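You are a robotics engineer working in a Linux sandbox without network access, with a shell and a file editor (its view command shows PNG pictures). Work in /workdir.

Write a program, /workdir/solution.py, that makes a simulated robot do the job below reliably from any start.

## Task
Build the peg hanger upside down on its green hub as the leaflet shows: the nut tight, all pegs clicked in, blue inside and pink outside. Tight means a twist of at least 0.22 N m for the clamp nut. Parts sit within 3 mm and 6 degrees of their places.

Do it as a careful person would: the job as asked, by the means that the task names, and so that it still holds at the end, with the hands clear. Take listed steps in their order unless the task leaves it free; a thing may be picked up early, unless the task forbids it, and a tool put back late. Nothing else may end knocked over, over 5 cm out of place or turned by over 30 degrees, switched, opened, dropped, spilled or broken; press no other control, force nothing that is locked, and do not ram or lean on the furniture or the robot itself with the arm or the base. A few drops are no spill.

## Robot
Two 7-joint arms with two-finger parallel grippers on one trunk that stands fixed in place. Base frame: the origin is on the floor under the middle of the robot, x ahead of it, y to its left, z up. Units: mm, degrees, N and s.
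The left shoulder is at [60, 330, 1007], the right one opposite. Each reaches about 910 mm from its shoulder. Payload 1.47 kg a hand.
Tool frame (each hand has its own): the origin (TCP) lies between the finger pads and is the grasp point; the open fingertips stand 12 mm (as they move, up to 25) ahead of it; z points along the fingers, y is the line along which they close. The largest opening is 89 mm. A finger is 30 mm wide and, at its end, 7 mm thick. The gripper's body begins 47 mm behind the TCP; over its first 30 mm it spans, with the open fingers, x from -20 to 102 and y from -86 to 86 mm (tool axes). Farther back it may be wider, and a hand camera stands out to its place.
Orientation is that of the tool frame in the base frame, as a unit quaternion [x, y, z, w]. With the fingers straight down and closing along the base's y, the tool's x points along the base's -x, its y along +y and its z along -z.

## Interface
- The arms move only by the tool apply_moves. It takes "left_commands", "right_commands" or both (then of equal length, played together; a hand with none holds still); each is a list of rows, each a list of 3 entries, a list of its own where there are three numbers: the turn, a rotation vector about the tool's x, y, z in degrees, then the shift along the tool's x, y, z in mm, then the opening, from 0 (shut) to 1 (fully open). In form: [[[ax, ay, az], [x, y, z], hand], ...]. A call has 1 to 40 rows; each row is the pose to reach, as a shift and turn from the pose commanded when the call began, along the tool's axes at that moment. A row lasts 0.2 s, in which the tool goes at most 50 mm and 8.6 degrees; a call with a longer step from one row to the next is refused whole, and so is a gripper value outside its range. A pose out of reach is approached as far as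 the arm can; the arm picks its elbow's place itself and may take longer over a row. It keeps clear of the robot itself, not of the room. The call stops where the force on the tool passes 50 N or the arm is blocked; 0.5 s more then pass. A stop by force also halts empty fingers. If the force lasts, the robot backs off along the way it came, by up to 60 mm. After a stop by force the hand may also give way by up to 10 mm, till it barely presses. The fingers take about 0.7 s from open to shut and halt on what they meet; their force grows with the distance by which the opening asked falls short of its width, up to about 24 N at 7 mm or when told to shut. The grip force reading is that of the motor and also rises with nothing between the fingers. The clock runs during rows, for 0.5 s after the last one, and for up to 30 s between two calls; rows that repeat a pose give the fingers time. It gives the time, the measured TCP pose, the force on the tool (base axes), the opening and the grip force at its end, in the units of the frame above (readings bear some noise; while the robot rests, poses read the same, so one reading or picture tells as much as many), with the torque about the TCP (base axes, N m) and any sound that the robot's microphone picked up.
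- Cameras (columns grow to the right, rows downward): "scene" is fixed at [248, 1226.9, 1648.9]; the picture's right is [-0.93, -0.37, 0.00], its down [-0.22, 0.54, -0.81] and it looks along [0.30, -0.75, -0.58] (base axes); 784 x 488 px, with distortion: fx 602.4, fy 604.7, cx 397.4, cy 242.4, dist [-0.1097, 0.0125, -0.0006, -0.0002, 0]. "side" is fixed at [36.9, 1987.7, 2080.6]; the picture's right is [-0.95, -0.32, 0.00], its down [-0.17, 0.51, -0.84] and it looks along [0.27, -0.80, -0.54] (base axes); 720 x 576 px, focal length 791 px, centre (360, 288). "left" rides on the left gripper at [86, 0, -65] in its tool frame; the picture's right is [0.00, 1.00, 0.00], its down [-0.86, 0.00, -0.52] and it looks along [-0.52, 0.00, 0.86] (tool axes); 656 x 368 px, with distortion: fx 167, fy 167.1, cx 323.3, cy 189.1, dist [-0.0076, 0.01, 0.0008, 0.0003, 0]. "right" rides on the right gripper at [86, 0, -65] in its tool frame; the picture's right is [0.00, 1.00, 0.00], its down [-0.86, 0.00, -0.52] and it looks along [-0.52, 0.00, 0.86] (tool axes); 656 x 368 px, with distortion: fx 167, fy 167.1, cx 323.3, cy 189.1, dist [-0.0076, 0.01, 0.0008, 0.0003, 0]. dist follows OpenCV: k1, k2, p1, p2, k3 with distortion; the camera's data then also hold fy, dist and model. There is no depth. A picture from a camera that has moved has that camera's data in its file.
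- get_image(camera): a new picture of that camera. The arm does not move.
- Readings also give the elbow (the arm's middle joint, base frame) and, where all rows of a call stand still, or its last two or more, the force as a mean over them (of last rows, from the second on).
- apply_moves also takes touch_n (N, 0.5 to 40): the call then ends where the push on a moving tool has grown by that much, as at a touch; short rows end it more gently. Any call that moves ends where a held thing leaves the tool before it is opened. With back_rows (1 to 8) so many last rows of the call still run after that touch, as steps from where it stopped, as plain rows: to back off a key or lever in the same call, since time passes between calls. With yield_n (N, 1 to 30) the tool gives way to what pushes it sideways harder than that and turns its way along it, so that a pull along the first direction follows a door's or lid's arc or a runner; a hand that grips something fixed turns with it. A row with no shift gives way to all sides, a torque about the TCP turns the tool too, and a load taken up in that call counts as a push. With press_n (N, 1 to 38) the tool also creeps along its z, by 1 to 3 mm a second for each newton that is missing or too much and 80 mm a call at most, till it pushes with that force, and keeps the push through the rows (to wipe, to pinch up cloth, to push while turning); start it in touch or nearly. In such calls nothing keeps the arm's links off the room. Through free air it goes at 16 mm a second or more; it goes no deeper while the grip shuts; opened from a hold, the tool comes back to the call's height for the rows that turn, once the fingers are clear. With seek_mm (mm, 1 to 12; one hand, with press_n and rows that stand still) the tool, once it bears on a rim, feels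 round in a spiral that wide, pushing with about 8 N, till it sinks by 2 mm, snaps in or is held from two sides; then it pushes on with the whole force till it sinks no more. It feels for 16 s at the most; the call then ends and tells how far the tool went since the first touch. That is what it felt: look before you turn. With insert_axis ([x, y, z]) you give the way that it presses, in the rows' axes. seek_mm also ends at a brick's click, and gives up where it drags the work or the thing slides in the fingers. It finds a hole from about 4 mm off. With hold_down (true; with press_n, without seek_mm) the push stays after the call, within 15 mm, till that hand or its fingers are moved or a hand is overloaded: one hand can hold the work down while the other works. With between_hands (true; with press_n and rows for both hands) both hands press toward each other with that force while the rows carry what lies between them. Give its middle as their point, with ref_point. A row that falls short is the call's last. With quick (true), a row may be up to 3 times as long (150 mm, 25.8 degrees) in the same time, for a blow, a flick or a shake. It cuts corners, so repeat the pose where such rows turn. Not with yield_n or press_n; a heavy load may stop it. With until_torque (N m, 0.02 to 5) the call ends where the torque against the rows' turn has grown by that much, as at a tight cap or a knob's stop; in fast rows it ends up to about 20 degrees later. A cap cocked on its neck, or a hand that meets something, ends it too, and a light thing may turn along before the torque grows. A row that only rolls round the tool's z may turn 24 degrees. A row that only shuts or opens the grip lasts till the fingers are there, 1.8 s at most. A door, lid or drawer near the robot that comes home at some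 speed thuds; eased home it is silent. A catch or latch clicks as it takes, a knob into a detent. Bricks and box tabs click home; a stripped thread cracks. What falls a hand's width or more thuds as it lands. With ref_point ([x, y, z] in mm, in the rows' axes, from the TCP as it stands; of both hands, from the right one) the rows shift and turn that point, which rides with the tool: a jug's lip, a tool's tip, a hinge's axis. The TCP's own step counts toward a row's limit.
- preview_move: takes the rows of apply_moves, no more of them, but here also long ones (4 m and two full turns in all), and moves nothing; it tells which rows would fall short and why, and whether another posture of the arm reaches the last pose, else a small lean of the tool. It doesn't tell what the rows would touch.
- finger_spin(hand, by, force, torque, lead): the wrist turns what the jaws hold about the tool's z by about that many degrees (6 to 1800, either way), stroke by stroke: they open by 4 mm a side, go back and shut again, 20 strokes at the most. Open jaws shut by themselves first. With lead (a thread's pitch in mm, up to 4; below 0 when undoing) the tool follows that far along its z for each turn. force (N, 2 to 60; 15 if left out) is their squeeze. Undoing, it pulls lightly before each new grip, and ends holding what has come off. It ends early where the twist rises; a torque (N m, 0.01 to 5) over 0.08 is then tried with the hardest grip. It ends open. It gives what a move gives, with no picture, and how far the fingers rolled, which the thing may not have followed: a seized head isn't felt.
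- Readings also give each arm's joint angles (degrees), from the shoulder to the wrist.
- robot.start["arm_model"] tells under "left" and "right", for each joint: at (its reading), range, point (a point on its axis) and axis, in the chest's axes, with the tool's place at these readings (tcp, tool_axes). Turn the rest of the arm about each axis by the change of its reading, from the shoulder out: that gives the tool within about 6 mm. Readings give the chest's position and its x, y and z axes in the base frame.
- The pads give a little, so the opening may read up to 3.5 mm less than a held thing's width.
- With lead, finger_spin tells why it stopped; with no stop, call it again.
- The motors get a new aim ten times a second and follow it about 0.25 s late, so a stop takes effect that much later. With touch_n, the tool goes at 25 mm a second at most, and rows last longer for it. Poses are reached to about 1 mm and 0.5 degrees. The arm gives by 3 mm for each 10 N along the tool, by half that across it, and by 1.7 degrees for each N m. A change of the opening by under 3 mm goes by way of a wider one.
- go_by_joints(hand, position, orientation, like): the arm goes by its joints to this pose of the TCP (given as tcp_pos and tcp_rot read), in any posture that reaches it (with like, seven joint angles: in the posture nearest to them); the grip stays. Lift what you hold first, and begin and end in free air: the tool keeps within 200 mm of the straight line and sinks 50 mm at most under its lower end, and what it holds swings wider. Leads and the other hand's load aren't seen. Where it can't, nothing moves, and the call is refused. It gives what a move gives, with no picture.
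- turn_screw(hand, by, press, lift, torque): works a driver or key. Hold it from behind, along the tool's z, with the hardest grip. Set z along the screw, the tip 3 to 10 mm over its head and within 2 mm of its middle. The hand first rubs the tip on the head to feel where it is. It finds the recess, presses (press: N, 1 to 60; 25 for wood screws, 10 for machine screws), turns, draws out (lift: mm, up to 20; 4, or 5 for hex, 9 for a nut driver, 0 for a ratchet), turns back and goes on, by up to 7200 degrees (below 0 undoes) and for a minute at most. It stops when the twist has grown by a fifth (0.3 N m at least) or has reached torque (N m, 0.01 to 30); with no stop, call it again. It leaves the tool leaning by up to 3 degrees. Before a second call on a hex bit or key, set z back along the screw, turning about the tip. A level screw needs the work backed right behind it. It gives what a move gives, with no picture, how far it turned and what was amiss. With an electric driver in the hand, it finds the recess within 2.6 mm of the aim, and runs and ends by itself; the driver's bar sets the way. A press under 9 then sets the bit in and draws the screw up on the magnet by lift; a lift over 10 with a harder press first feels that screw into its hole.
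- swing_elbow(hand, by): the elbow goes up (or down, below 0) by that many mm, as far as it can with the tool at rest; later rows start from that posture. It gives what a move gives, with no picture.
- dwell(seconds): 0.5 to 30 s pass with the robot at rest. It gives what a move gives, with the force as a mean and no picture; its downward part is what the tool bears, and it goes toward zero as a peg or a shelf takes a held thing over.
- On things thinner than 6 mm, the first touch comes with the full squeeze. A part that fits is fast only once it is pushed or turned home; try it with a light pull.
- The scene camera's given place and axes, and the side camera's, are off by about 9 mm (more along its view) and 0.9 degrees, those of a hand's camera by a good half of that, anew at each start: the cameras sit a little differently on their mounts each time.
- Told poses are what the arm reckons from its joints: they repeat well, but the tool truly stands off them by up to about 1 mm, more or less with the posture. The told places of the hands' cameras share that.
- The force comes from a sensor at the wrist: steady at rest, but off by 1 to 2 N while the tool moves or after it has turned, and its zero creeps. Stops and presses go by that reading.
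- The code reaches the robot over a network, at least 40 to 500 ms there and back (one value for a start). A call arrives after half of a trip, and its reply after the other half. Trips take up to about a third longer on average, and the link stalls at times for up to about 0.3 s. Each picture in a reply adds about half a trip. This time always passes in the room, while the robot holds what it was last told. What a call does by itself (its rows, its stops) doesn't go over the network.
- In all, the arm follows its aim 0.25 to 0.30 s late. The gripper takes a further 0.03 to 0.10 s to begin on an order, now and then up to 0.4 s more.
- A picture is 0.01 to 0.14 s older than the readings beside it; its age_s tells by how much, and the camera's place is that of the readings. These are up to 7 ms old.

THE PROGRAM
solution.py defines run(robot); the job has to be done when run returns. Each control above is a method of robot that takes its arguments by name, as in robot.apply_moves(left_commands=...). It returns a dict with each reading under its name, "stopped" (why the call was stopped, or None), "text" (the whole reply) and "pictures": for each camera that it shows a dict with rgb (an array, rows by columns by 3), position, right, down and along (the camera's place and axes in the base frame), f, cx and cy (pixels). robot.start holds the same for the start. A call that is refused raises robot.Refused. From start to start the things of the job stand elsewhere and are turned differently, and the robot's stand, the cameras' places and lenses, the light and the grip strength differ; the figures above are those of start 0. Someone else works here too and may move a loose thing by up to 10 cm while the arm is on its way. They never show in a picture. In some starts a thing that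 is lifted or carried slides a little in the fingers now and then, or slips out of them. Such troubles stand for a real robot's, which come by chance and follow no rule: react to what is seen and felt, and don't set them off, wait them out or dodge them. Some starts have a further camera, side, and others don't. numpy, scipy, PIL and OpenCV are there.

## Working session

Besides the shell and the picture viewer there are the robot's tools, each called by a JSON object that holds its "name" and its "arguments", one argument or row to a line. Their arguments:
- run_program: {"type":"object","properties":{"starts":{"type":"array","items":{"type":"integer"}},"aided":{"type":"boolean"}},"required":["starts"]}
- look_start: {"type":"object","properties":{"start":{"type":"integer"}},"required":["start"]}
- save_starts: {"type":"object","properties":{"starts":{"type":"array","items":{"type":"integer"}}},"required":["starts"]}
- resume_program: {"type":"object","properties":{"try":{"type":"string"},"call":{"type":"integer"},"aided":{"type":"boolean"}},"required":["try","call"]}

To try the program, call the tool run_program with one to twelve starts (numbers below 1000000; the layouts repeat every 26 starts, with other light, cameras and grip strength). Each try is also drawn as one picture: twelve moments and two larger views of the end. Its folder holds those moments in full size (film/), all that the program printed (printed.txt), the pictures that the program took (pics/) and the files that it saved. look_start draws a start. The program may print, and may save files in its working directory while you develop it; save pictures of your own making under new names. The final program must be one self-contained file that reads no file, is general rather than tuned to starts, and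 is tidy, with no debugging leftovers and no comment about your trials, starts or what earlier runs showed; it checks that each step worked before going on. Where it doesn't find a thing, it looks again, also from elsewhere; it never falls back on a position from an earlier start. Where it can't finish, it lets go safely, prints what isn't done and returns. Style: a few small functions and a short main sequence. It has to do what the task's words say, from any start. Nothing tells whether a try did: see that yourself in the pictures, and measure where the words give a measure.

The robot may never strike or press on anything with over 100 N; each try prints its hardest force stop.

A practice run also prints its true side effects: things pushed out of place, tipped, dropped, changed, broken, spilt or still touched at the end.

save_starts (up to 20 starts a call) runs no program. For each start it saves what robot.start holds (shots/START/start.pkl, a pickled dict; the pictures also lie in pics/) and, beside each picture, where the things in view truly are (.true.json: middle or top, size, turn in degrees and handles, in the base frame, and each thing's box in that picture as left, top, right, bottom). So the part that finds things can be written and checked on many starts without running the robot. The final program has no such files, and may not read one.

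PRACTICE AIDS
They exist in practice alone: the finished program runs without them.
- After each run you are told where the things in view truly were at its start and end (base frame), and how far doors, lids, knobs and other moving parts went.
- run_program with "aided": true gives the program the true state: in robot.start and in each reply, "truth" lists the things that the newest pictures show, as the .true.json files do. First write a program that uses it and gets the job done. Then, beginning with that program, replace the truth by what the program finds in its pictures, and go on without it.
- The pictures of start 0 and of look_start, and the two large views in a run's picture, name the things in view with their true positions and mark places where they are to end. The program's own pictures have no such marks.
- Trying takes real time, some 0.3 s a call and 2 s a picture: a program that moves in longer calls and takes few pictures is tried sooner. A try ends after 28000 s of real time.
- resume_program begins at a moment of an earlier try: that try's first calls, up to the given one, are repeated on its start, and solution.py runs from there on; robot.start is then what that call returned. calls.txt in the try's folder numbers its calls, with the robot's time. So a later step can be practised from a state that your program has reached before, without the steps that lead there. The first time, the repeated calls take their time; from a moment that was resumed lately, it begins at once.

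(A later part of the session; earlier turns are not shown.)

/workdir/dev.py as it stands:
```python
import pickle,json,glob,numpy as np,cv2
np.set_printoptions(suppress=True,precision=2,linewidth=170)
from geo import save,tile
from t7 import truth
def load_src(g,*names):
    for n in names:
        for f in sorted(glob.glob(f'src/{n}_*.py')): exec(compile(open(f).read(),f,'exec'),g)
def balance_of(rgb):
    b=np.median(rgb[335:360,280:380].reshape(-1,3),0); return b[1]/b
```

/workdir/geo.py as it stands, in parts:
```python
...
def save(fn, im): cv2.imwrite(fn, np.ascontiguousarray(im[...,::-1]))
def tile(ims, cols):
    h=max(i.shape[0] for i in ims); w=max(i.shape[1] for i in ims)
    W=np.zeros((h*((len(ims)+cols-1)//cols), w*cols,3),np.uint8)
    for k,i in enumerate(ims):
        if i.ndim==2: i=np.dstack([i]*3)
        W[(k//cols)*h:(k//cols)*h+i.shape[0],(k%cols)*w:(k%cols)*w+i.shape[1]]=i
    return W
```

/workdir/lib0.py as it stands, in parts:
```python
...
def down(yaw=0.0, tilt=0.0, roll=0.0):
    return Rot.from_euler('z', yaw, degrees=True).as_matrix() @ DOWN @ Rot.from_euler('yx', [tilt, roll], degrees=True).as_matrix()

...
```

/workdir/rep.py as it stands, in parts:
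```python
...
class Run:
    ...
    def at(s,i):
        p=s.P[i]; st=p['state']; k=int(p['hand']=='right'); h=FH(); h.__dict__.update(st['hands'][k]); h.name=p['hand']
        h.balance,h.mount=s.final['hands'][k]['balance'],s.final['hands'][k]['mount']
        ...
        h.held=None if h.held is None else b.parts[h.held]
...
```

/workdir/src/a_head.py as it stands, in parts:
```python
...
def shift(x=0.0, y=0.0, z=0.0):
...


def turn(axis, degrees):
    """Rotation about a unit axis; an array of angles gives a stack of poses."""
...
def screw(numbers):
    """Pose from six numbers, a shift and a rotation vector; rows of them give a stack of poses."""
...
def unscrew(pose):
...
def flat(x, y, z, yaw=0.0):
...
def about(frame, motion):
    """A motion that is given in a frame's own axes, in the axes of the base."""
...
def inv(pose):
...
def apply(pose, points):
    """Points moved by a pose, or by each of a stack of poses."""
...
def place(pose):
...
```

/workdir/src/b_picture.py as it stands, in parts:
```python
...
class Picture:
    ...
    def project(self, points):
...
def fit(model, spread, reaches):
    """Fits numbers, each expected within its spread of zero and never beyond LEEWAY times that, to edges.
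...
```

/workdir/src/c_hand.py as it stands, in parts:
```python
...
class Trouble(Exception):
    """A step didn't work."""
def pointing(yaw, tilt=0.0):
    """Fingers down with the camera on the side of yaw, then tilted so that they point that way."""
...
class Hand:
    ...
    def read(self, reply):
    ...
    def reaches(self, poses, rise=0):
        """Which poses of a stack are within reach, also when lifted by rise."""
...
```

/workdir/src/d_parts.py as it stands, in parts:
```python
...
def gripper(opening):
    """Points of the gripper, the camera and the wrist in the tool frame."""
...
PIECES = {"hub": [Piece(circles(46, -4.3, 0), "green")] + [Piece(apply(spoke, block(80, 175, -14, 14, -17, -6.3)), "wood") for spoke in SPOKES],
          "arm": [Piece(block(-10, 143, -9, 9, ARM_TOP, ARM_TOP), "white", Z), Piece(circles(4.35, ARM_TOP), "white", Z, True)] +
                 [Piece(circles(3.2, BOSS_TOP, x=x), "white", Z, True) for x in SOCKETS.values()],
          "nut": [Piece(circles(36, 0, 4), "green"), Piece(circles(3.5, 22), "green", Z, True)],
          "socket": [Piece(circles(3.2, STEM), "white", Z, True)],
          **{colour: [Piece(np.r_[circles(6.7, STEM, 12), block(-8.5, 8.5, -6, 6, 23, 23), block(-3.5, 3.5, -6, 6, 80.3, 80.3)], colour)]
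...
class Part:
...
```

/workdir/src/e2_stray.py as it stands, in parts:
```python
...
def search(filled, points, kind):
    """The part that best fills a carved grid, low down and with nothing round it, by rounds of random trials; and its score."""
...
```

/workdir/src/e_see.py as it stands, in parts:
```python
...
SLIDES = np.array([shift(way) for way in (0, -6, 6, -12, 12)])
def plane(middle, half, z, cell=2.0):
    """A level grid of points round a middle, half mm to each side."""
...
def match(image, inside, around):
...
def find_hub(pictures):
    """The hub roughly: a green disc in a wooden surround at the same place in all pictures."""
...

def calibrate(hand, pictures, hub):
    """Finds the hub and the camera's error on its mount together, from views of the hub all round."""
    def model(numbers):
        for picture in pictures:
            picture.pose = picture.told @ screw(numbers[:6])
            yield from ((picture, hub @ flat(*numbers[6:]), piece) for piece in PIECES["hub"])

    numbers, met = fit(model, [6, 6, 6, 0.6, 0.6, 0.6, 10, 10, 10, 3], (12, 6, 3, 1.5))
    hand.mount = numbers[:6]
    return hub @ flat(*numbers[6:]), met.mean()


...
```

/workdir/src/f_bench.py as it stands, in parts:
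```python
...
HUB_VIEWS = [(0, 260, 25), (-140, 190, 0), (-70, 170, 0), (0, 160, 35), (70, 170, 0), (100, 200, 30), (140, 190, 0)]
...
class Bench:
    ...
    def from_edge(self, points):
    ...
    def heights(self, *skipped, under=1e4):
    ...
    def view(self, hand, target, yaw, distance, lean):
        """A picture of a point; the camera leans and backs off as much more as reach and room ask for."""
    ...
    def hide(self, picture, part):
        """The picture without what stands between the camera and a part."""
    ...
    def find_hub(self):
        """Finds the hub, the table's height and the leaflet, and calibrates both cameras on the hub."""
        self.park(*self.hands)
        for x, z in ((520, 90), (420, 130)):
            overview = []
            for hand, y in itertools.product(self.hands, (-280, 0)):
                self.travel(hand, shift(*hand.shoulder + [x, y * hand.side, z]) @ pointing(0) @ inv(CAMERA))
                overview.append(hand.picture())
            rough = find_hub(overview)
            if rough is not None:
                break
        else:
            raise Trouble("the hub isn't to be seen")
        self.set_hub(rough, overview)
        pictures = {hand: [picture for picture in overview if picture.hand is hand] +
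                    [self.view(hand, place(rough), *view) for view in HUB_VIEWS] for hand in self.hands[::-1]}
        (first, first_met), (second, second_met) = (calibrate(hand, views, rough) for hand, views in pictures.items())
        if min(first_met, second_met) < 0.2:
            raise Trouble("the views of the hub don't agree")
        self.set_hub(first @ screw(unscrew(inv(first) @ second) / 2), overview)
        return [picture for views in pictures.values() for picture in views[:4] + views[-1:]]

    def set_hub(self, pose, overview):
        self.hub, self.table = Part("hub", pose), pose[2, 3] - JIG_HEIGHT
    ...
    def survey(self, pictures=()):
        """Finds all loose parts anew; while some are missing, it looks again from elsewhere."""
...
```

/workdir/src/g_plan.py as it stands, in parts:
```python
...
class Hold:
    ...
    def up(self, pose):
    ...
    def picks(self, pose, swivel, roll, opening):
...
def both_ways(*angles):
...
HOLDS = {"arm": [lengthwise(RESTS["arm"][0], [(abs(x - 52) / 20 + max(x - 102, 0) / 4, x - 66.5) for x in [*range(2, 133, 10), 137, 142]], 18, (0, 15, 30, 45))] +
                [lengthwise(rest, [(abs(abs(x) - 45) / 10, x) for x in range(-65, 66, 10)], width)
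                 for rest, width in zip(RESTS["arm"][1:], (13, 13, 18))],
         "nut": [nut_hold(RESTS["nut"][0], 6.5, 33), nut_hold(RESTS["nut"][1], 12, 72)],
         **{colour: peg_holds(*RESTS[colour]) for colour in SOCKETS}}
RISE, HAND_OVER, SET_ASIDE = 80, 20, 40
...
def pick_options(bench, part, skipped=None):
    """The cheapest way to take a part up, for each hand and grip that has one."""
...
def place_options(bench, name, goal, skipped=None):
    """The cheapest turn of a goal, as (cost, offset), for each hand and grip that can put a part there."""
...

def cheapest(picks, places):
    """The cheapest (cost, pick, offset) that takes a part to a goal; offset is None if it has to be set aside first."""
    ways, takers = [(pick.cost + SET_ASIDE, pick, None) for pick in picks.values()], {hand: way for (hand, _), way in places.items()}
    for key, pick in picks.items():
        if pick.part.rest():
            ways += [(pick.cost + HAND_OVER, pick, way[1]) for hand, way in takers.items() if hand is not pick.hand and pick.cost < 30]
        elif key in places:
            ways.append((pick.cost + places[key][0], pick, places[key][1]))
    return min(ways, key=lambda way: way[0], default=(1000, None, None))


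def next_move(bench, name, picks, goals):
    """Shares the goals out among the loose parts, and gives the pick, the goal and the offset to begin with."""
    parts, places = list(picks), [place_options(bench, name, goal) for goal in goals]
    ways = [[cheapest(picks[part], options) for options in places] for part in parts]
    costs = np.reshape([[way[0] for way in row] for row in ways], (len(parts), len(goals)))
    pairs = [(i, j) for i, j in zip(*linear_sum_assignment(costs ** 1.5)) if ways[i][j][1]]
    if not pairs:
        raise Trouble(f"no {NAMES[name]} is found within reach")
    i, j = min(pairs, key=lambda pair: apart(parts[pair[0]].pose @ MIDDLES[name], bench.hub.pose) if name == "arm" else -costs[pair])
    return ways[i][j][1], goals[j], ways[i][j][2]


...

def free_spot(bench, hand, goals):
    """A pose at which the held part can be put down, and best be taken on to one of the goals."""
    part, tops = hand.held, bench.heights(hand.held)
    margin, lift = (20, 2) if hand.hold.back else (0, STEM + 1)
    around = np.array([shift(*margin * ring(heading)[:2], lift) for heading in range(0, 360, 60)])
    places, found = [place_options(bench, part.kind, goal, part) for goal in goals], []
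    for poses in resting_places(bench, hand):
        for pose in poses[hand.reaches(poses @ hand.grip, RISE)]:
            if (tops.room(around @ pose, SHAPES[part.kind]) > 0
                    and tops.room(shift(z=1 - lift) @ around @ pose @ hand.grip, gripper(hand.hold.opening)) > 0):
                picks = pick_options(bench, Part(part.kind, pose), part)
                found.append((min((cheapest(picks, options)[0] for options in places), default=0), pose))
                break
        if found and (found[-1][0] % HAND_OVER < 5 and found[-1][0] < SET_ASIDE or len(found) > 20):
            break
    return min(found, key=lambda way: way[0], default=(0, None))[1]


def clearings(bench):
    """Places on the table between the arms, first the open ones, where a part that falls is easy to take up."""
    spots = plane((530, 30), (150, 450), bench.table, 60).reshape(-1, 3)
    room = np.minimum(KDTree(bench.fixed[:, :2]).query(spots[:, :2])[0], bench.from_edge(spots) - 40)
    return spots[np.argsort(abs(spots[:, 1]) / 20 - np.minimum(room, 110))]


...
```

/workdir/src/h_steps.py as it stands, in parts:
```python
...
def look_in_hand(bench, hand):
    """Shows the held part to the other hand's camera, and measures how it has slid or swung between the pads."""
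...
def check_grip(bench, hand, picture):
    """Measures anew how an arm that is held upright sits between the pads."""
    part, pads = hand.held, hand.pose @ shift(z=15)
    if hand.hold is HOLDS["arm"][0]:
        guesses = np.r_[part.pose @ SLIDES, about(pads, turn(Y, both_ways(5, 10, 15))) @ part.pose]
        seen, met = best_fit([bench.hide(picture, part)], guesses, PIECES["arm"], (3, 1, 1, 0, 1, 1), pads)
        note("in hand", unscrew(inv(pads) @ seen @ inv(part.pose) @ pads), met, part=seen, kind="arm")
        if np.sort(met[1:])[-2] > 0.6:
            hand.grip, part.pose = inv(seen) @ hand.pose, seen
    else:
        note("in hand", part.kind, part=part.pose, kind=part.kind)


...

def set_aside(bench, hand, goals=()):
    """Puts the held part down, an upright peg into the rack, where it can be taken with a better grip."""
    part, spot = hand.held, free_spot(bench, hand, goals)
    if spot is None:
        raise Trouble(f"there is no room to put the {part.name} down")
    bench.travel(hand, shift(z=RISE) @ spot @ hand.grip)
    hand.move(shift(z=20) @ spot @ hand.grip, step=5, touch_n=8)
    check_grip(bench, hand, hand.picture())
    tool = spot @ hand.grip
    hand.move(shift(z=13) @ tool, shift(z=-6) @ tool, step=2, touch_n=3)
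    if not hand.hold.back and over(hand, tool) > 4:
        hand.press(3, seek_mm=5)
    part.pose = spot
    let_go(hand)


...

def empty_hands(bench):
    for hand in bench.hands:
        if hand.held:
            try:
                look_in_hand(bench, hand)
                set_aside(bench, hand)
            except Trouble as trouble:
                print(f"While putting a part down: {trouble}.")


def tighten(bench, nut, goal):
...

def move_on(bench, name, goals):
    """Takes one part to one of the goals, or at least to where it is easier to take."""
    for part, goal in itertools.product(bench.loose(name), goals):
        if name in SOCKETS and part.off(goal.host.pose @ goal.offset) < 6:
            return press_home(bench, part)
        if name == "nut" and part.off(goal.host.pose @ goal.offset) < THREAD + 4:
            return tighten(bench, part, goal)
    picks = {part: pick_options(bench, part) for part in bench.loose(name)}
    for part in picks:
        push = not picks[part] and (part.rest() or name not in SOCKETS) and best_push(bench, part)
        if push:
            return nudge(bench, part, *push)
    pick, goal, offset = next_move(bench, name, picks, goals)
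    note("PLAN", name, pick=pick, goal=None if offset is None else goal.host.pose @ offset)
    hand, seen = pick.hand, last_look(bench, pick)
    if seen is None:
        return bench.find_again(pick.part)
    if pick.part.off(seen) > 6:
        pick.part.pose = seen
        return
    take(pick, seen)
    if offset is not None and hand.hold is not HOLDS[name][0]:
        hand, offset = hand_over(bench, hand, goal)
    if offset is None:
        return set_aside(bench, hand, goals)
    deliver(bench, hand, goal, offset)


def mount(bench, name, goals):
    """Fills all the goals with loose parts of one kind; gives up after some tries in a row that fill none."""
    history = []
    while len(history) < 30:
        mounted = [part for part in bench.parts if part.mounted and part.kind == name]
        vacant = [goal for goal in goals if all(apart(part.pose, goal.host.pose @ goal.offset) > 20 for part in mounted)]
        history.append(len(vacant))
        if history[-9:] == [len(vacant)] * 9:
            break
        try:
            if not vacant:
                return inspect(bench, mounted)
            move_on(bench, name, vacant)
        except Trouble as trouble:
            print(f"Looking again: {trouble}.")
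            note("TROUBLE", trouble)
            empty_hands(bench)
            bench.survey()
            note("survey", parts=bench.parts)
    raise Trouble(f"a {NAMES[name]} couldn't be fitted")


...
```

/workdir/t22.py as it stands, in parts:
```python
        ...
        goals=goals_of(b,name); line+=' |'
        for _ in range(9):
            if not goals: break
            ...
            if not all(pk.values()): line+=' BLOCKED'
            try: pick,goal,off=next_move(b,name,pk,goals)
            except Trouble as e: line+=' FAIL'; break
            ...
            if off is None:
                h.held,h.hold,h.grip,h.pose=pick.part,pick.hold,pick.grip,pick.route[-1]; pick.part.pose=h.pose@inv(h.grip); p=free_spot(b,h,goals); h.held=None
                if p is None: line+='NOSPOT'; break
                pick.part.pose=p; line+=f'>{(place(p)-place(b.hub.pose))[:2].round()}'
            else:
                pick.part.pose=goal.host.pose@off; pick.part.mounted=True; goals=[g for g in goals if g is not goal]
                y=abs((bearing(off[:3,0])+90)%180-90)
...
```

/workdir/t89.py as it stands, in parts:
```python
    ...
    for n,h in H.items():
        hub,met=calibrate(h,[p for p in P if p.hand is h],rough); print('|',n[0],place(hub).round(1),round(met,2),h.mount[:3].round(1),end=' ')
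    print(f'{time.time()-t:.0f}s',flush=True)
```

```bash
cd /workdir; export OMP_NUM_THREADS=1; cat > tmp/ed.py <<'E'
def sub(p, old, new):
    s = open(p).read(); assert s.count(old) == 1, (p, s.count(old), old[:60]); open(p, 'w').write(s.replace(old, new))

sub('src/e_see.py', '''def calibrate(hand, pictures, hub):
    """Finds the hub and the camera's error on its mount together, from views of the hub all round."""
    def model(numbers):
        for picture in pictures:
            picture.pose = picture.told @ screw(numbers[:6])
            yield from ((picture, hub @ flat(*numbers[6:]), piece) for piece in PIECES["hub"])

    numbers, met = fit(model, [6, 6, 6, 0.6, 0.6, 0.6, 10, 10, 10, 3], (12, 6, 3, 1.5))
    hand.mount = numbers[:6]
    return hub @ flat(*numbers[6:]), met.mean()
''', '''def calibrate(pictures, hub):
    """Finds the hub and a camera's error on its mount together, from views all round; also tells how much outline was met."""
    def model(guess, numbers):
        for picture in pictures:
            picture.pose = picture.told @ screw(numbers[:6])
            yield from ((picture, guess @ flat(*numbers[6:]), piece) for piece in PIECES["hub"])

    fits = [(guess, *fit(functools.partial(model, guess), [6, 6, 6, 0.6, 0.6, 0.6, 10, 10, 10, 3], (12, 6, 3, 1.5)))
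            for guess in (shift(z=z) @ hub for z in range(-20, 21, 10))]
    guess, numbers, met = max(fits, key=lambda result: result[2].mean())
    for picture in pictures:
        picture.pose = picture.told @ screw(numbers[:6])
    return guess @ flat(*numbers[6:]), numbers[:6], met.mean()
''')

sub('src/f_bench.py', '''            rough = find_hub(overview)
            if rough is not None:
                break
        else:
            raise Trouble("the hub isn't to be seen")
        self.set_hub(rough, overview)
        pictures = {hand: [picture for picture in overview if picture.hand is hand] +
                    [self.view(hand, place(rough), *view) for view in HUB_VIEWS] for hand in self.hands[::-1]}
        (first, first_met), (second, second_met) = (calibrate(hand, views, rough) for hand, views in pictures.items())
        if min(first_met, second_met) < 0.2:
            raise Trouble("the views of the hub don't agree")
        self.set_hub(first @ screw(unscrew(inv(first) @ second) / 2), overview)
        return [picture for views in pictures.values() for picture in views[:4] + views[-1:]]
''', '''            rough = find_hub(overview)
            if rough is None:
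                continue
            self.set_hub(rough, overview)
            pictures = {hand: [picture for picture in overview if picture.hand is hand] +
                        [self.view(hand, place(rough), *view) for view in HUB_VIEWS] for hand in self.hands[::-1]}
            (first, second), mounts, met = zip(*(calibrate(views, rough) for views in pictures.values()))
            gap = unscrew(inv(first) @ second)
            if min(met) > 0.2 and np.linalg.norm(gap) < 6:
                for hand, error in zip(pictures, mounts):
                    hand.mount = error
                self.set_hub(first @ screw(gap / 2), overview)
                return [picture for views in pictures.values() for picture in views[:4] + views[-1:]]
        raise Trouble("the hub can't be made out")
''')

sub('src/g_plan.py', '''def cheapest(picks, places):
    """The cheapest (cost, pick, offset) that takes a part to a goal; offset is None if it has to be set aside first."""
    ways, takers = [(pick.cost + SET_ASIDE, pick, None) for pick in picks.values()]''',
'''def cheapest(picks, places, stalls=0):
    """The cheapest (cost, pick, offset) that takes a part to a goal.

    offset is None if the part is to be set aside first, which gets dearer with each move that filled no goal.
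    """
    ways, takers = [(pick.cost + SET_ASIDE * (1 + stalls), pick, None) for pick in picks.values()]''')
sub('src/g_plan.py', 'def next_move(bench, name, picks, goals):', 'def next_move(bench, name, picks, goals, stalls=0):')
sub('src/g_plan.py', 'cheapest(picks[part], options) for options', 'cheapest(picks[part], options, stalls) for options')
sub('src/g_plan.py', '''def free_spot(bench, hand, goals):
    """A pose at which the held part can be put down, and best be taken on to one of the goals."""''',
'''def free_spot(bench, hand, goal):
    """A pose at which the held part can be put down, and best be taken on to the goal if there is one."""''')
sub('src/g_plan.py', '''    places, found = [place_options(bench, part.kind, goal, part) for goal in goals], []
''', '''    places, found = goal and place_options(bench, part.kind, goal, part), []
''')
sub('src/g_plan.py', '''                picks = pick_options(bench, Part(part.kind, pose), part)
                found.append((min((cheapest(picks, options)[0] for options in places), default=0), pose))
''', '''                found.append((cheapest(pick_options(bench, Part(part.kind, pose), part), places)[0] if goal else 0, pose))
''')
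sub('src/g_plan.py', '''    return min(found, key=lambda way: way[0], default=(0, None))[1]


def clearings(bench):
    """Places on the table between the arms, first the open ones, where a part that falls is easy to take up."""
    spots = plane((530, 30), (150, 450), bench.table, 60).reshape(-1, 3)
    room = np.minimum(KDTree(bench.fixed[:, :2]).query(spots[:, :2])[0], bench.from_edge(spots) - 40)
    return spots[np.argsort(abs(spots[:, 1]) / 20 - np.minimum(room, 110))]
''', '''    return min(found, key=lambda way: way[0])[1] if found else bare_spot(bench, hand)


def clearings(bench):
    """Places on the table between the arms, first the open ones, where a part that falls is easy to take up."""
    spots = plane((530, 30), (150, 450), bench.table, 60).reshape(-1, 3)
    room = np.minimum(KDTree(bench.fixed[:, :2]).query(spots[:, :2])[0], bench.from_edge(spots) - 40)
    return spots[np.argsort(abs(spots[:, 1]) / 20 - np.minimum(room, 110))]


def bare_spot(bench, hand):
    """A pose of the held part on a clear piece of the table, just as it hangs in a hand that points down."""
    tops, body = bench.heights(hand.held), np.r_[hand.body(), gripper(hand.hold.opening)]
    for spot, yaw in itertools.product(clearings(bench), (0, 90)):
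        tool = shift(*spot + (body[:, 2].max() + 1) * Z) @ pointing(yaw)
        if bench.from_edge(spot) > 100 and tops.room(tool, body) > 0 and hand.reaches(tool, RISE)[0]:
            return tool @ inv(hand.grip)
    raise Trouble(f"there is no room to put the {hand.held.name} down")
''')

sub('src/h_steps.py', '''def set_aside(bench, hand, goals=()):''', '''def set_aside(bench, hand, goal=None):''')
sub('src/h_steps.py', '''    part, spot = hand.held, free_spot(bench, hand, goals)
    if spot is None:
        raise Trouble(f"there is no room to put the {part.name} down")
''', '''    part, spot = hand.held, free_spot(bench, hand, goal)
''')
sub('src/h_steps.py', '''def empty_hands(bench):
    for hand in bench.hands:
        if hand.held:
            try:
                look_in_hand(bench, hand)
                set_aside(bench, hand)
            except Trouble as trouble:
                print(f"While putting a part down: {trouble}.")
''', '''def empty_hands(bench):
    """Puts down what the hands hold, and tells whether they are empty then."""
    for hand, step in itertools.product(bench.hands, (look_in_hand, set_aside, set_aside)):
        try:
            if hand.held:
                step(bench, hand)
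        except Trouble as trouble:
            print(f"While putting a part down: {trouble}.")
    return not any(hand.held for hand in bench.hands)
''')
sub('src/h_steps.py', 'def move_on(bench, name, goals):', 'def move_on(bench, name, goals, stalls):')
sub('src/h_steps.py', 'next_move(bench, name, picks, goals)', 'next_move(bench, name, picks, goals, stalls)')
sub('src/h_steps.py', 'return set_aside(bench, hand, goals)', 'return set_aside(bench, hand, goal)')
sub('src/h_steps.py', 'move_on(bench, name, vacant)', 'move_on(bench, name, vacant, history.count(len(vacant)) - 1)')
sub('src/h_steps.py', '''            empty_hands(bench)
            bench.survey()
''', '''            if not empty_hands(bench):
                break
            bench.survey()
''')
sub('src/h_steps.py', '''        guesses = np.r_[part.pose @ SLIDES, about(pads, turn(Y, both_ways(5, 10, 15))) @ part.pose]
''', '''        swings = about(pads, np.r_[turn(Y, both_ways(5, 10, 15)), turn(Z, both_ways(4, 8, 12))])
        guesses = np.r_[part.pose @ SLIDES, swings @ part.pose]
''')
sub('t22.py', 'p=free_spot(b,h,goals)', 'p=free_spot(b,h,goal)')
sub('t22.py', "for _ in range(9):", "st=0\n        for _ in range(12):")
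sub('t22.py', 'next_move(b,name,pk,goals)', 'next_move(b,name,pk,goals,st)')
sub('t22.py', "pick.part.pose=p; line", "st+=1; pick.part.pose=p; line")
sub('t22.py', "pick.part.mounted=True;", "pick.part.mounted=True; st=0;")
sub('t89.py', "hub,met=calibrate(h,[p for p in P if p.hand is h],rough)", "hub,h.mount,met=calibrate([p for p in P if p.hand is h],rough)")
E
python tmp/ed.py; python t89.py 036_start133 036_start130 036_start143 035_start129 035_start119
cat > t91.py <<'E'
# replay check_grip on all "in hand" arm pictures
from rep import *
import sys,re
def note(*a,**k): print('   ',a[0],*[np.round(x,2) for x in a[1:]],end='')
for run in sys.argv[1:]:
    r=Run(run); L=open(f'runs/{run}/trace.txt').read().split('\n')
    for a,b in zip(L,L[1:]):
        if b.startswith('   # in hand [') and ' pic ' in a:
            i=int(a.split()[3]); be,h,p,_=r.at(i); h.hold=HOLDS['arm'][0]; t=time.time(); print(run[4:],i,b[13:],end=' ->'); check_grip(be,h,p); print(f' {time.time()-t:.1f}s')
E
python t91.py 036_start142 036_start130 035_start116
```

```text
036_start133 rough [442.  44. 780.   0.   0.   1.] | l [443.2  51.1 794.1] 0.56 [-4.   0.1 -0.8] | r [442.7  50.2 793.4] 0.46 [  1.5   9.6 -10.6] 10s
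036_start130 rough [642.  96. 790.   0.   0.   0.] | l [642.3  99.9 794.3] 0.59 [-5.3 -1.3 -7.4] | r [643.6  99.9 793.6] 0.54 [0.6 2.2 7.4] 10s
036_start143 rough [642. 148. 790.   0.   0.   0.] | l [643.2 148.6 793.5] 0.53 [-3.5  3.3 -5.2] | r [643.7 149.9 793.8] 0.4 [ 1.9 -6.1  1.3] 11s
035_start129 rough [690.  -8. 800.   0.   0.   0.] | l [693.1  -0.5 793.7] 0.59 [-6.4 -2.2  8.5] | r [693.1   0.1 793.9] 0.55 [1.2 1.2 4.6] 13s
035_start119 rough [642. -56. 780.   0.   0.   0.] | l [642.2 -48.9 793.8] 0.57 [ 3.6  0.7 -2.6] | r [642.8 -50.4 793.8] 0.55 [-0.9 -0.4 -9.5] 11s
start142 43 [-12.69, 1.99, 0.33, 0.0, 4.65, 0.23] [0.03, 0.0, 0.12, 0.81]  -> 0.8s
start142 82 [0.17, -0.32, -0.33, -0.0, -0.05, -0.25] [0.81, 1.0, 1.0, 0.5]  -> 0.8s
start142 85 [-0.5, 1.19, -1.14, 0.0, -0.02, -0.02] [0.31, 1.0, 0.81, 0.0]  -> 0.9s
start142 88 [0.18, -0.62, 0.47, 0.0, 0.07, 0.04] [0.33, 0.94, 0.94, 1.0]  -> 0.9s
start142 91 [0.76, 0.61, -0.57, 0.0, 0.49, -0.07] [0.36, 1.0, 0.88, 1.0]  -> 0.8s
start142 94 [-0.68, -0.74, 1.28, 0.0, 2.81, -0.03] [0.34, 1.0, 0.94, 1.0]  -> 0.8s
start130 27 [-0.2, -0.69, 1.01, 0.0, -3.88, 0.02] [0.6, 0.78, 1.0, 0.81]  -> 0.9s
start130 30 [1.37, -0.26, -0.48, -0.01, -0.14, -0.13] [0.38, 1.0, 0.88, 0.81]  -> 0.9s
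start130 33 [-1.04, -0.13, -0.83, 0.0, -0.06, -0.02] [0.29, 1.0, 0.88, 0.81]  -> 0.9s
start130 36 [0.64, 0.49, -0.35, -0.0, 0.01, -0.22] [0.34, 1.0, 0.94, 1.0]  -> 1.0s
start130 39 [-0.97, 0.02, -0.19, -0.0, 0.06, -0.13] [0.33, 1.0, 0.88, 0.88]  -> 1.0s
start116 42 [-4.16, -0.37, -0.04, -0.02, -5.6, -0.17] [0.02, 0.0, 1.0, 0.25]  -> 0.8s
start116 81 [-0.05, 0.09, 0.37, 0.01, -0.01, -0.15] [0.71, 0.59, 0.88, 0.44]  -> 0.9s
start116 84 [-0.13, 0.58, -0.41, -0.0, -0.02, 0.08] [0.31, 1.0, 0.81, 0.0]  -> 1.0s
start116 87 [-0.31, -0.04, -0.25, 0.0, -0.08, -0.04] [0.34, 0.67, 0.94, 1.0]  -> 0.9s
start116 90 [0.85, 0.62, -0.38, -0.0, -0.36, 0.05] [0.33, 0.89, 0.81, 0.94]  -> 1.0s
start116 93 [-0.46, -0.54, -0.22, 0.0, -0.16, -0.04] [0.32, 0.76, 0.94, 1.0]  -> 1.0s
```

```bash
cd /workdir; export OMP_NUM_THREADS=1; sed -i 's/^for run in sys.argv/import rep; rep.note=note\nfor run in sys.argv/' t91.py; python t91.py 036_start142 036_start130 035_start116; cat > t92.py <<'E'
from rep import *
import sys
ims=[]
for run,i in (('036_start142',43),('035_start116',42)):
    r=Run(run); b,h,p,_=r.at(i); q=b.hide(p,h.held)
    for x in (p,q):
        im=np.clip(x.raw*x.balance*1.3,0,255).astype(np.uint8); im=cv2.resize(im[190:350,250:410],None,fx=4,fy=4,interpolation=cv2.INTER_CUBIC)
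        for pc in PIECES['arm']:
            for u in (p.project(apply(h.held.pose,pc.corners))-[250,190])*4+1.5: cv2.circle(im,tuple(u.round().astype(int).tolist()),1,(255,0,0),-1)
        ims.append(im)
save('tmp/a.png',tile(ims,2))
E
python t92.py
```

```text
start142 43 [-12.69, 1.99, 0.33, 0.0, 4.65, 0.23] [0.03, 0.0, 0.12, 0.81]  ->    in hand [-12.69   1.99   0.33   0.     4.65   0.23] [0.03 0.   0.12 0.81] 0.9s
start142 82 [0.17, -0.32, -0.33, -0.0, -0.05, -0.25] [0.81, 1.0, 1.0, 0.5]  ->    in hand [ 0.17 -0.32 -0.33 -0.   -0.05 -0.25] [0.81 1.   1.   0.5 ] 1.0s
start142 85 [-0.5, 1.19, -1.14, 0.0, -0.02, -0.02] [0.31, 1.0, 0.81, 0.0]  ->    in hand [-0.5   1.19 -1.15 -0.   -0.01 -0.02] [0.31 1.   0.88 0.  ] 1.0s
start142 88 [0.18, -0.62, 0.47, 0.0, 0.07, 0.04] [0.33, 0.94, 0.94, 1.0]  ->    in hand [ 0.18 -0.62  0.47  0.    0.07  0.04] [0.33 0.94 0.94 1.  ] 1.0s
start142 91 [0.76, 0.61, -0.57, 0.0, 0.49, -0.07] [0.36, 1.0, 0.88, 1.0]  ->    in hand [ 0.76  0.61 -0.57  0.    0.49 -0.07] [0.36 1.   0.88 1.  ] 0.9s
start142 94 [-0.68, -0.74, 1.28, 0.0, 2.81, -0.03] [0.34, 1.0, 0.94, 1.0]  ->    in hand [-0.68 -0.74  1.28  0.    2.81 -0.03] [0.34 1.   0.94 1.  ] 0.9s
start130 27 [-0.2, -0.69, 1.01, 0.0, -3.88, 0.02] [0.6, 0.78, 1.0, 0.81]  ->    in hand [-0.2  -0.69  1.01  0.   -3.88  0.02] [0.6  0.78 1.   0.81] 0.9s
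start130 30 [1.37, -0.26, -0.48, -0.01, -0.14, -0.13] [0.38, 1.0, 0.88, 0.81]  ->    in hand [ 1.37 -0.26 -0.48 -0.01 -0.14 -0.13] [0.38 1.   0.88 0.81] 0.9s
start130 33 [-1.04, -0.13, -0.83, 0.0, -0.06, -0.02] [0.29, 1.0, 0.88, 0.81]  ->    in hand [-1.04 -0.13 -0.83  0.   -0.06 -0.02] [0.29 1.   0.88 0.81] 0.8s
start130 36 [0.64, 0.49, -0.35, -0.0, 0.01, -0.22] [0.34, 1.0, 0.94, 1.0]  ->    in hand [ 0.64  0.49 -0.35 -0.    0.01 -0.22] [0.34 1.   0.94 1.  ] 0.9s
start130 39 [-0.97, 0.02, -0.19, -0.0, 0.06, -0.13] [0.33, 1.0, 0.88, 0.88]  ->    in hand [-0.96  0.03 -0.19  0.    0.07 -0.14] [0.33 1.   0.94 0.88] 1.0s
start116 42 [-4.16, -0.37, -0.04, -0.02, -5.6, -0.17] [0.02, 0.0, 1.0, 0.25]  ->    in hand [-14.22   0.14  -0.47  -0.    -0.23   0.49] [0.   0.   1.   0.75] 0.9s
start116 81 [-0.05, 0.09, 0.37, 0.01, -0.01, -0.15] [0.71, 0.59, 0.88, 0.44]  ->    in hand [-0.05  0.09  0.37  0.01 -0.01 -0.15] [0.71 0.59 0.88 0.44] 1.0s
start116 84 [-0.13, 0.58, -0.41, -0.0, -0.02, 0.08] [0.31, 1.0, 0.81, 0.0]  ->    in hand [-0.13  0.58 -0.41 -0.   -0.02  0.08] [0.31 1.   0.81 0.  ] 1.1s
start116 87 [-0.31, -0.04, -0.25, 0.0, -0.08, -0.04] [0.34, 0.67, 0.94, 1.0]  ->    in hand [-0.31 -0.04 -0.25  0.   -0.08 -0.04] [0.34 0.67 0.94 1.  ] 1.1s
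start116 90 [0.85, 0.62, -0.38, -0.0, -0.36, 0.05] [0.33, 0.89, 0.81, 0.94]  ->    in hand [ 0.85  0.62 -0.38 -0.   -0.36  0.05] [0.33 0.89 0.81 0.94] 1.1s
start116 93 [-0.46, -0.54, -0.22, 0.0, -0.16, -0.04] [0.32, 0.76, 0.94, 1.0]  ->    in hand [-0.45 -0.55 -0.22 -0.01 -0.15 -0.04] [0.32 0.82 0.94 1.  ] 1.1s
```

View /workdir/tmp/a.png

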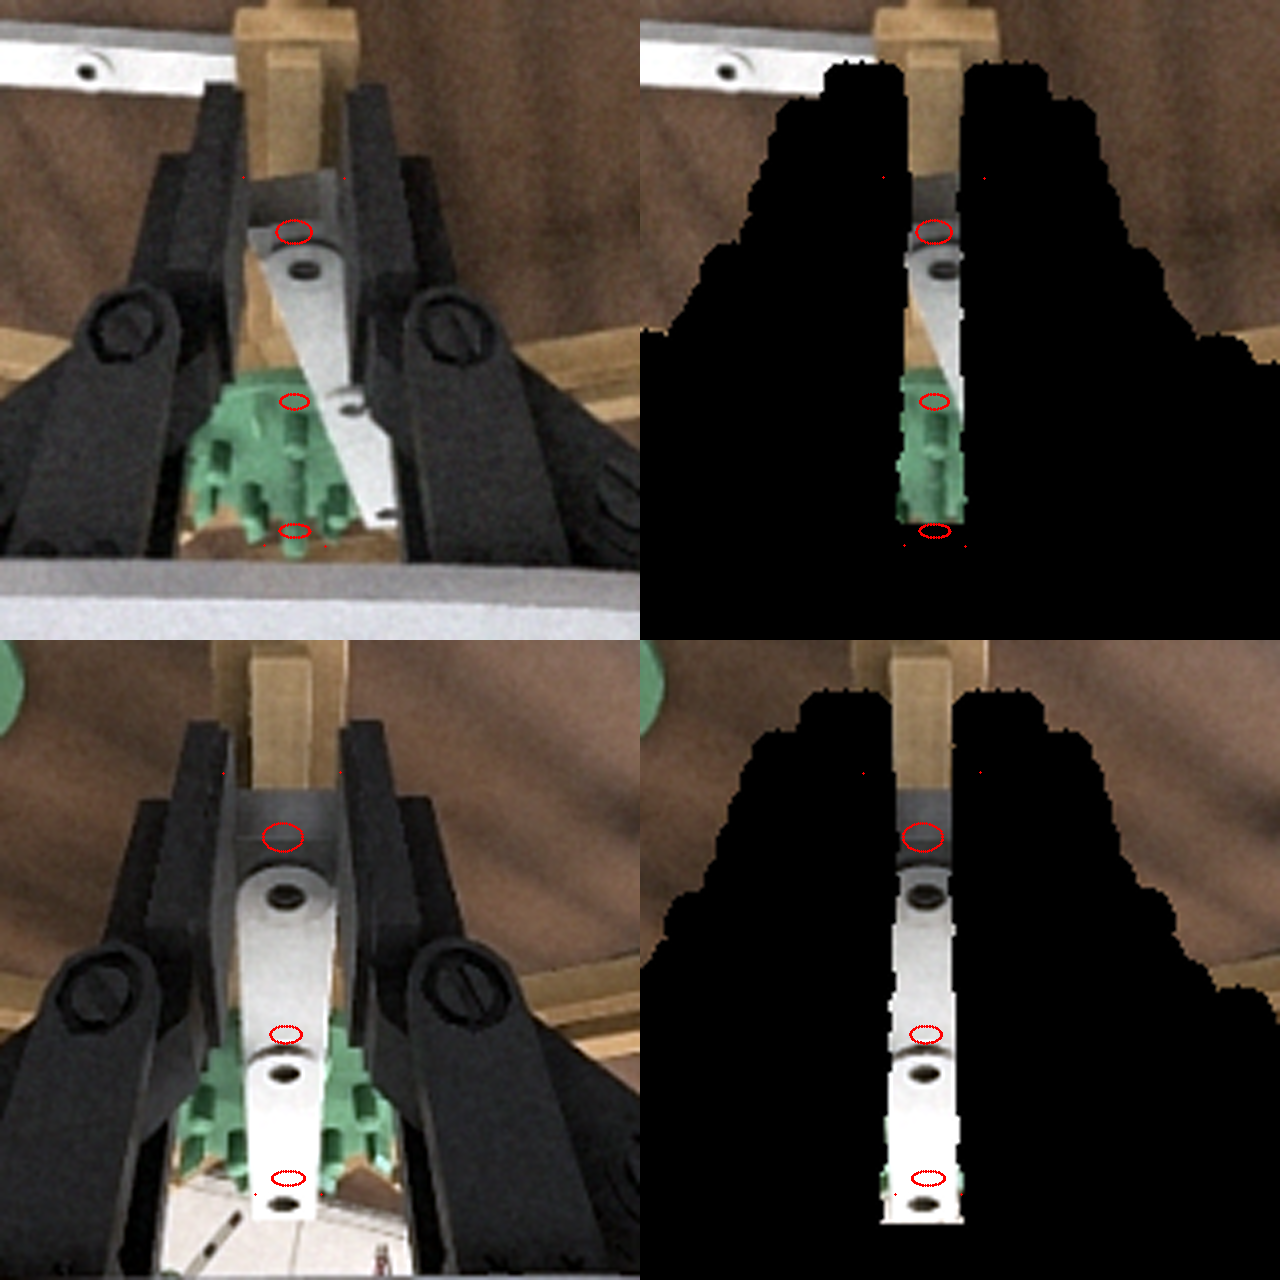

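```bash
cd /workdir; python - <<'E'
import glob,re,numpy as np
n=0
for f in sorted(glob.glob('runs/03[2-6]*/trace.txt')):
    plan=''
    for l in open(f):
        if '# PLAN' in l: plan=l.strip()
        m=re.match(r'   # in hand (\[.*?\]) (\[.*?\])',l)
        if m:
            n+=1; met=eval(m[2])
            if sorted(met[1:])[-2]<=0.6: print(f[5:-10],m[1],m[2],re.search(r'grip.*drawn|grip.*exit',plan)[0])
print(n)
E
```

```text
032_start1 [-0.41, 0.27, -0.09, -0.01, 0.32, 0.29] [0.29, 1.0, 0.0, 0.0] grip [52.   0.   8.6] tilt 24 side 180 slant [-0.  0. -0.] exit
032_start11 [-0.2, 1.07, -1.37, 0.0, -0.81, -0.08] [0.39, 0.9, 0.0, 0.0] grip [72.   0.   8.6] tilt 24 side 180 slant [-0.  0.  0.] exit
032_start11 [3.8, 1.38, -17.17, 0.01, -18.11, 0.15] [0.19, 0.24, 0.0, 0.0] grip [52.   0.  11.3] tilt 36 side 180 slant [  0.  -0. -30.] exit
032_start12 [1.14, 0.25, -0.0, 0.0, 0.01, 0.24] [0.61, 0.0, 1.0, 0.06] grip [132.    0.    5.6] tilt -12 side 180 slant [ 0.  0. -0.] exit
032_start16 [-0.31, -0.08, 2.98, -0.01, -1.1, -0.17] [0.34, 1.0, 0.38, 0.0] grip [52.   0.   8.6] tilt -24 side 180 slant [-1.   9.1 10.9] exit
032_start16 [-0.16, -0.66, 3.44, -0.0, 0.22, -0.9] [0.34, 1.0, 0.19, 0.38] grip [52.   0.   8.6] tilt -24 side 180 slant [-1.   9.1 10.9] exit
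032_start16 [-0.34, 2.49, -0.62, -0.04, 9.42, 0.5] [0.02, 0.19, 0.0, 0.06] grip [52.   0.   8.6] tilt -24 side 180 slant [-1.   9.1 10.9] exit
032_start22 [0.21, -0.14, -2.22, -0.0, -1.25, -0.01] [0.3, 1.0, 0.0, 0.0] grip [52.   0.   8.6] tilt 24 side 180 slant [-0. -0. -0.] exit
032_start7 [-1.11, 0.76, 0.12, 0.01, 2.42, -0.33] [0.31, 1.0, 0.0, 0.0] grip [52.   0.   8.6] tilt 24 side 180 slant [ 0. -0.  0.] exit
032_start7 [-0.26, -0.13, 0.95, -0.14, -1.15, 3.24] [0.36, 1.0, 0.25, 0.0] grip [52.   0.  13.6] tilt -48 side 180 slant [ 0.7 -3.3 33.7] exit
032_start7 [-4.91, -0.42, 4.24, -0.02, 5.26, 0.21] [0.3, 1.0, 0.06, 0.25] grip [52.   0.  13.6] tilt -48 side 180 slant [ 0.7 -3.3 33.7] exit
032_start7 [0.21, 0.7, -2.08, 0.0, -1.59, 0.48] [0.29, 0.89, 0.0, 0.0] grip [52.   0.   8.6] tilt 24 side 180 slant [-0. -0.  0.] exit
033_start56 [-0.58, 0.63, -0.63, 0.0, -0.74, 0.12] [0.28, 1.0, 0.0, 0.0] grip [47.3 -0.   8.6] tilt 24 side 180 slant [ 0. -0. -0.] exit
033_start63 [-0.24, -0.28, 3.26, -0.0, -0.0, 0.1] [0.3, 0.44, 0.56, 0.88] grip [92.   0.   2.5] tilt 0 side 180 slant [-10.   -0.5   0. ] exit
033_start63 [0.27, 0.48, -0.67, 0.0, -0.01, -0.06] [0.41, 0.8, 0.0, 0.0] grip [77.3 -0.   8.6] tilt 24 side 180 slant [0. 0. 0.] exit
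033_start63 [0.27, 0.13, -0.22, 0.01, 0.16, -0.17] [0.33, 0.94, 0.0, 0.0] grip [57.3 -0.   8.6] tilt 24 side 180 slant [ 0. -0. -0.] exit
033_start69 [0.75, -0.79, 0.85, 0.0, -0.01, 0.03] [0.42, 0.58, 0.0, 0.94] grip [72.   0.   2.5] tilt 0 side 180 slant [-0.  0.  0.] exit
033_start69 [0.34, 0.81, 0.05, 0.0, 0.62, 0.08] [0.3, 0.53, 0.44, 1.0] grip [52.   0.   2.5] tilt 0 side 180 slant [ 0.  0. -0.] exit
033_start77 [0.19, 1.06, -0.68, -0.0, -0.01, 0.05] [0.32, 1.0, 0.0, 0.0] grip [57.3 -0.   8.6] tilt 24 side 180 slant [ 0. -0. -0.] exit
034_start79 [0.4, 0.77, -0.74, -0.0, -0.01, 0.11] [0.28, 1.0, 0.0, 0.0] grip [47.3 -0.   8.6] tilt 24 side 180 slant [0. 0. 0.] exit
034_start85 [-0.01, 1.13, 2.5, -0.08, 0.66, 1.91] [0.27, 1.0, 0.56, 0.0] grip [42.3  0.  13.6] tilt -48 side 180 slant [ 0.7 -3.3 33.7] exit
034_start85 [-0.07, -0.27, -1.2, -0.01, -0.01, 0.15] [0.33, 1.0, 0.0, 0.0] grip [57.3 -0.   8.6] tilt 24 side 180 slant [-0. -0. -0.] exit
035_start108 [0.64, 0.79, -0.37, 0.0, -0.27, 0.04] [0.21, 0.88, 0.56, 0.0] grip [34.7 -0.   5.6] tilt 12 side 180 slant [ 0. -0.  0.] exit
035_start114 [-0.01, 0.19, -0.69, 0.0, -0.23, -0.11] [0.62, 0.52, 0.88, 0.44] grip [119.3   0.    5.6] tilt -12 side 180 slant [ 0. -0.  0.] exit
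035_start115 [0.6, 0.39, 1.3, -0.0, 0.36, -0.09] [0.32, 0.55, 0.0, 0.69] grip [72.   0.   2.5] tilt 0 side 180 slant [-10.   -0.1   0. ] exit
035_start115 [1.39, 0.96, -0.87, -0.0, -0.32, -0.03] [0.42, 0.56, 0.0, 0.0] grip [77.3 -0.   8.6] tilt 24 side 180 slant [ 0.  0. -0.] exit
035_start115 [2.24, 1.39, -4.92, 0.01, -6.33, 0.14] [0.09, 0.26, 0.0, 0.0] grip [59.6 -0.  11.3] tilt 36 side 180 slant [ -0.   0. -30.] exit
035_start116 [-4.16, -0.37, -0.04, -0.02, -5.6, -0.17] [0.02, 0.0, 1.0, 0.25] grip [132.    0.    2.5] tilt 0 side 0 slant [ -0.  -0. -45.] exit
035_start116 [-0.05, 0.09, 0.37, 0.01, -0.01, -0.15] [0.71, 0.59, 0.88, 0.44] grip [136.7   0.    8.6] tilt -24 side 180 slant [ 0. -0. -0.] exit
035_start118 [-1.11, 0.17, -0.46, -0.0, -0.2, 0.42] [0.32, 1.0, 0.0, 0.0] grip [57.3 -0.   8.6] tilt 24 side 180 slant [ 0. -0. -0.] exit
035_start119 [-0.0, -0.52, -0.5, 0.0, 0.12, -0.04] [0.34, 1.0, 0.0, 0.5] grip [56.7  0.   8.6] tilt -24 side 180 slant [0. 0. 0.] exit
035_start119 [0.95, 0.92, -1.21, 0.0, 0.05, 0.11] [0.31, 1.0, 0.56, 0.0] grip [54.7 -0.   5.6] tilt 12 side 180 slant [-0. -0.  0.] exit
035_start120 [-2.48, 0.55, 2.28, 0.0, -0.44, -0.45] [0.34, 1.0, 0.38, 0.0] grip [56.7  0.   8.6] tilt -24 side 180 slant [-1.   9.1 10.9] exit
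035_start129 [-3.02, -0.04, -0.05, -0.24, -14.89, -1.81] [0.09, 0.31, 0.31, 0.44] grip [14.7 -0.   5.6] tilt 12 side 180 slant [ 0.  0. -0.] exit
035_start129 [0.33, 0.25, -0.6, 0.0, -0.36, 0.4] [0.33, 1.0, 0.0, 0.0] grip [57.3 -0.   8.6] tilt 24 side 180 slant [ 0. -0. -0.] exit
036_start131 [-0.04, 0.31, -0.8, 0.0, -0.77, 0.39] [0.32, 1.0, 0.0, 0.0] grip [57.3 -0.   8.6] tilt 24 side 180 slant [ 0. -0.  0.] exit [0. 0. 0.] drawn
036_start137 [-3.15, -2.08, 3.08, 0.0, -1.65, 1.77] [0.31, 0.81, 0.0, 0.0] grip [89.6 -0.  11.3] tilt 36 side 180 slant [ -1.3  -3.9 -32.9] exit [0. 0. 0.] drawn
036_start137 [-0.19, 0.52, -1.01, -0.0, -0.29, 0.13] [0.34, 1.0, 0.0, 0.0] grip [57.3 -0.   8.6] tilt 24 side 180 slant [0. 0. 0.] exit [0. 0. 0.] drawn
036_start142 [-12.69, 1.99, 0.33, 0.0, 4.65, 0.23] [0.03, 0.0, 0.12, 0.81] grip [142.    0.    2.5] tilt 0 side 0 slant [  0.   0. -45.] exit [ 0. 60.  0.] drawn
036_start152 [0.33, 0.57, -0.66, 0.0, -0.0, -0.06] [0.36, 1.0, 0.56, 0.0] grip [56.7  0.   8.6] tilt -24 side 180 slant [-0. -0.  0.] exit [0. 0. 0.] drawn
036_start152 [0.55, -0.53, -0.74, 0.0, -0.14, -0.09] [0.28, 1.0, 0.0, 0.0] grip [47.3 -0.   8.6] tilt 24 side 180 slant [-0. -0.  0.] exit [0. 0. 0.] drawn
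304
```

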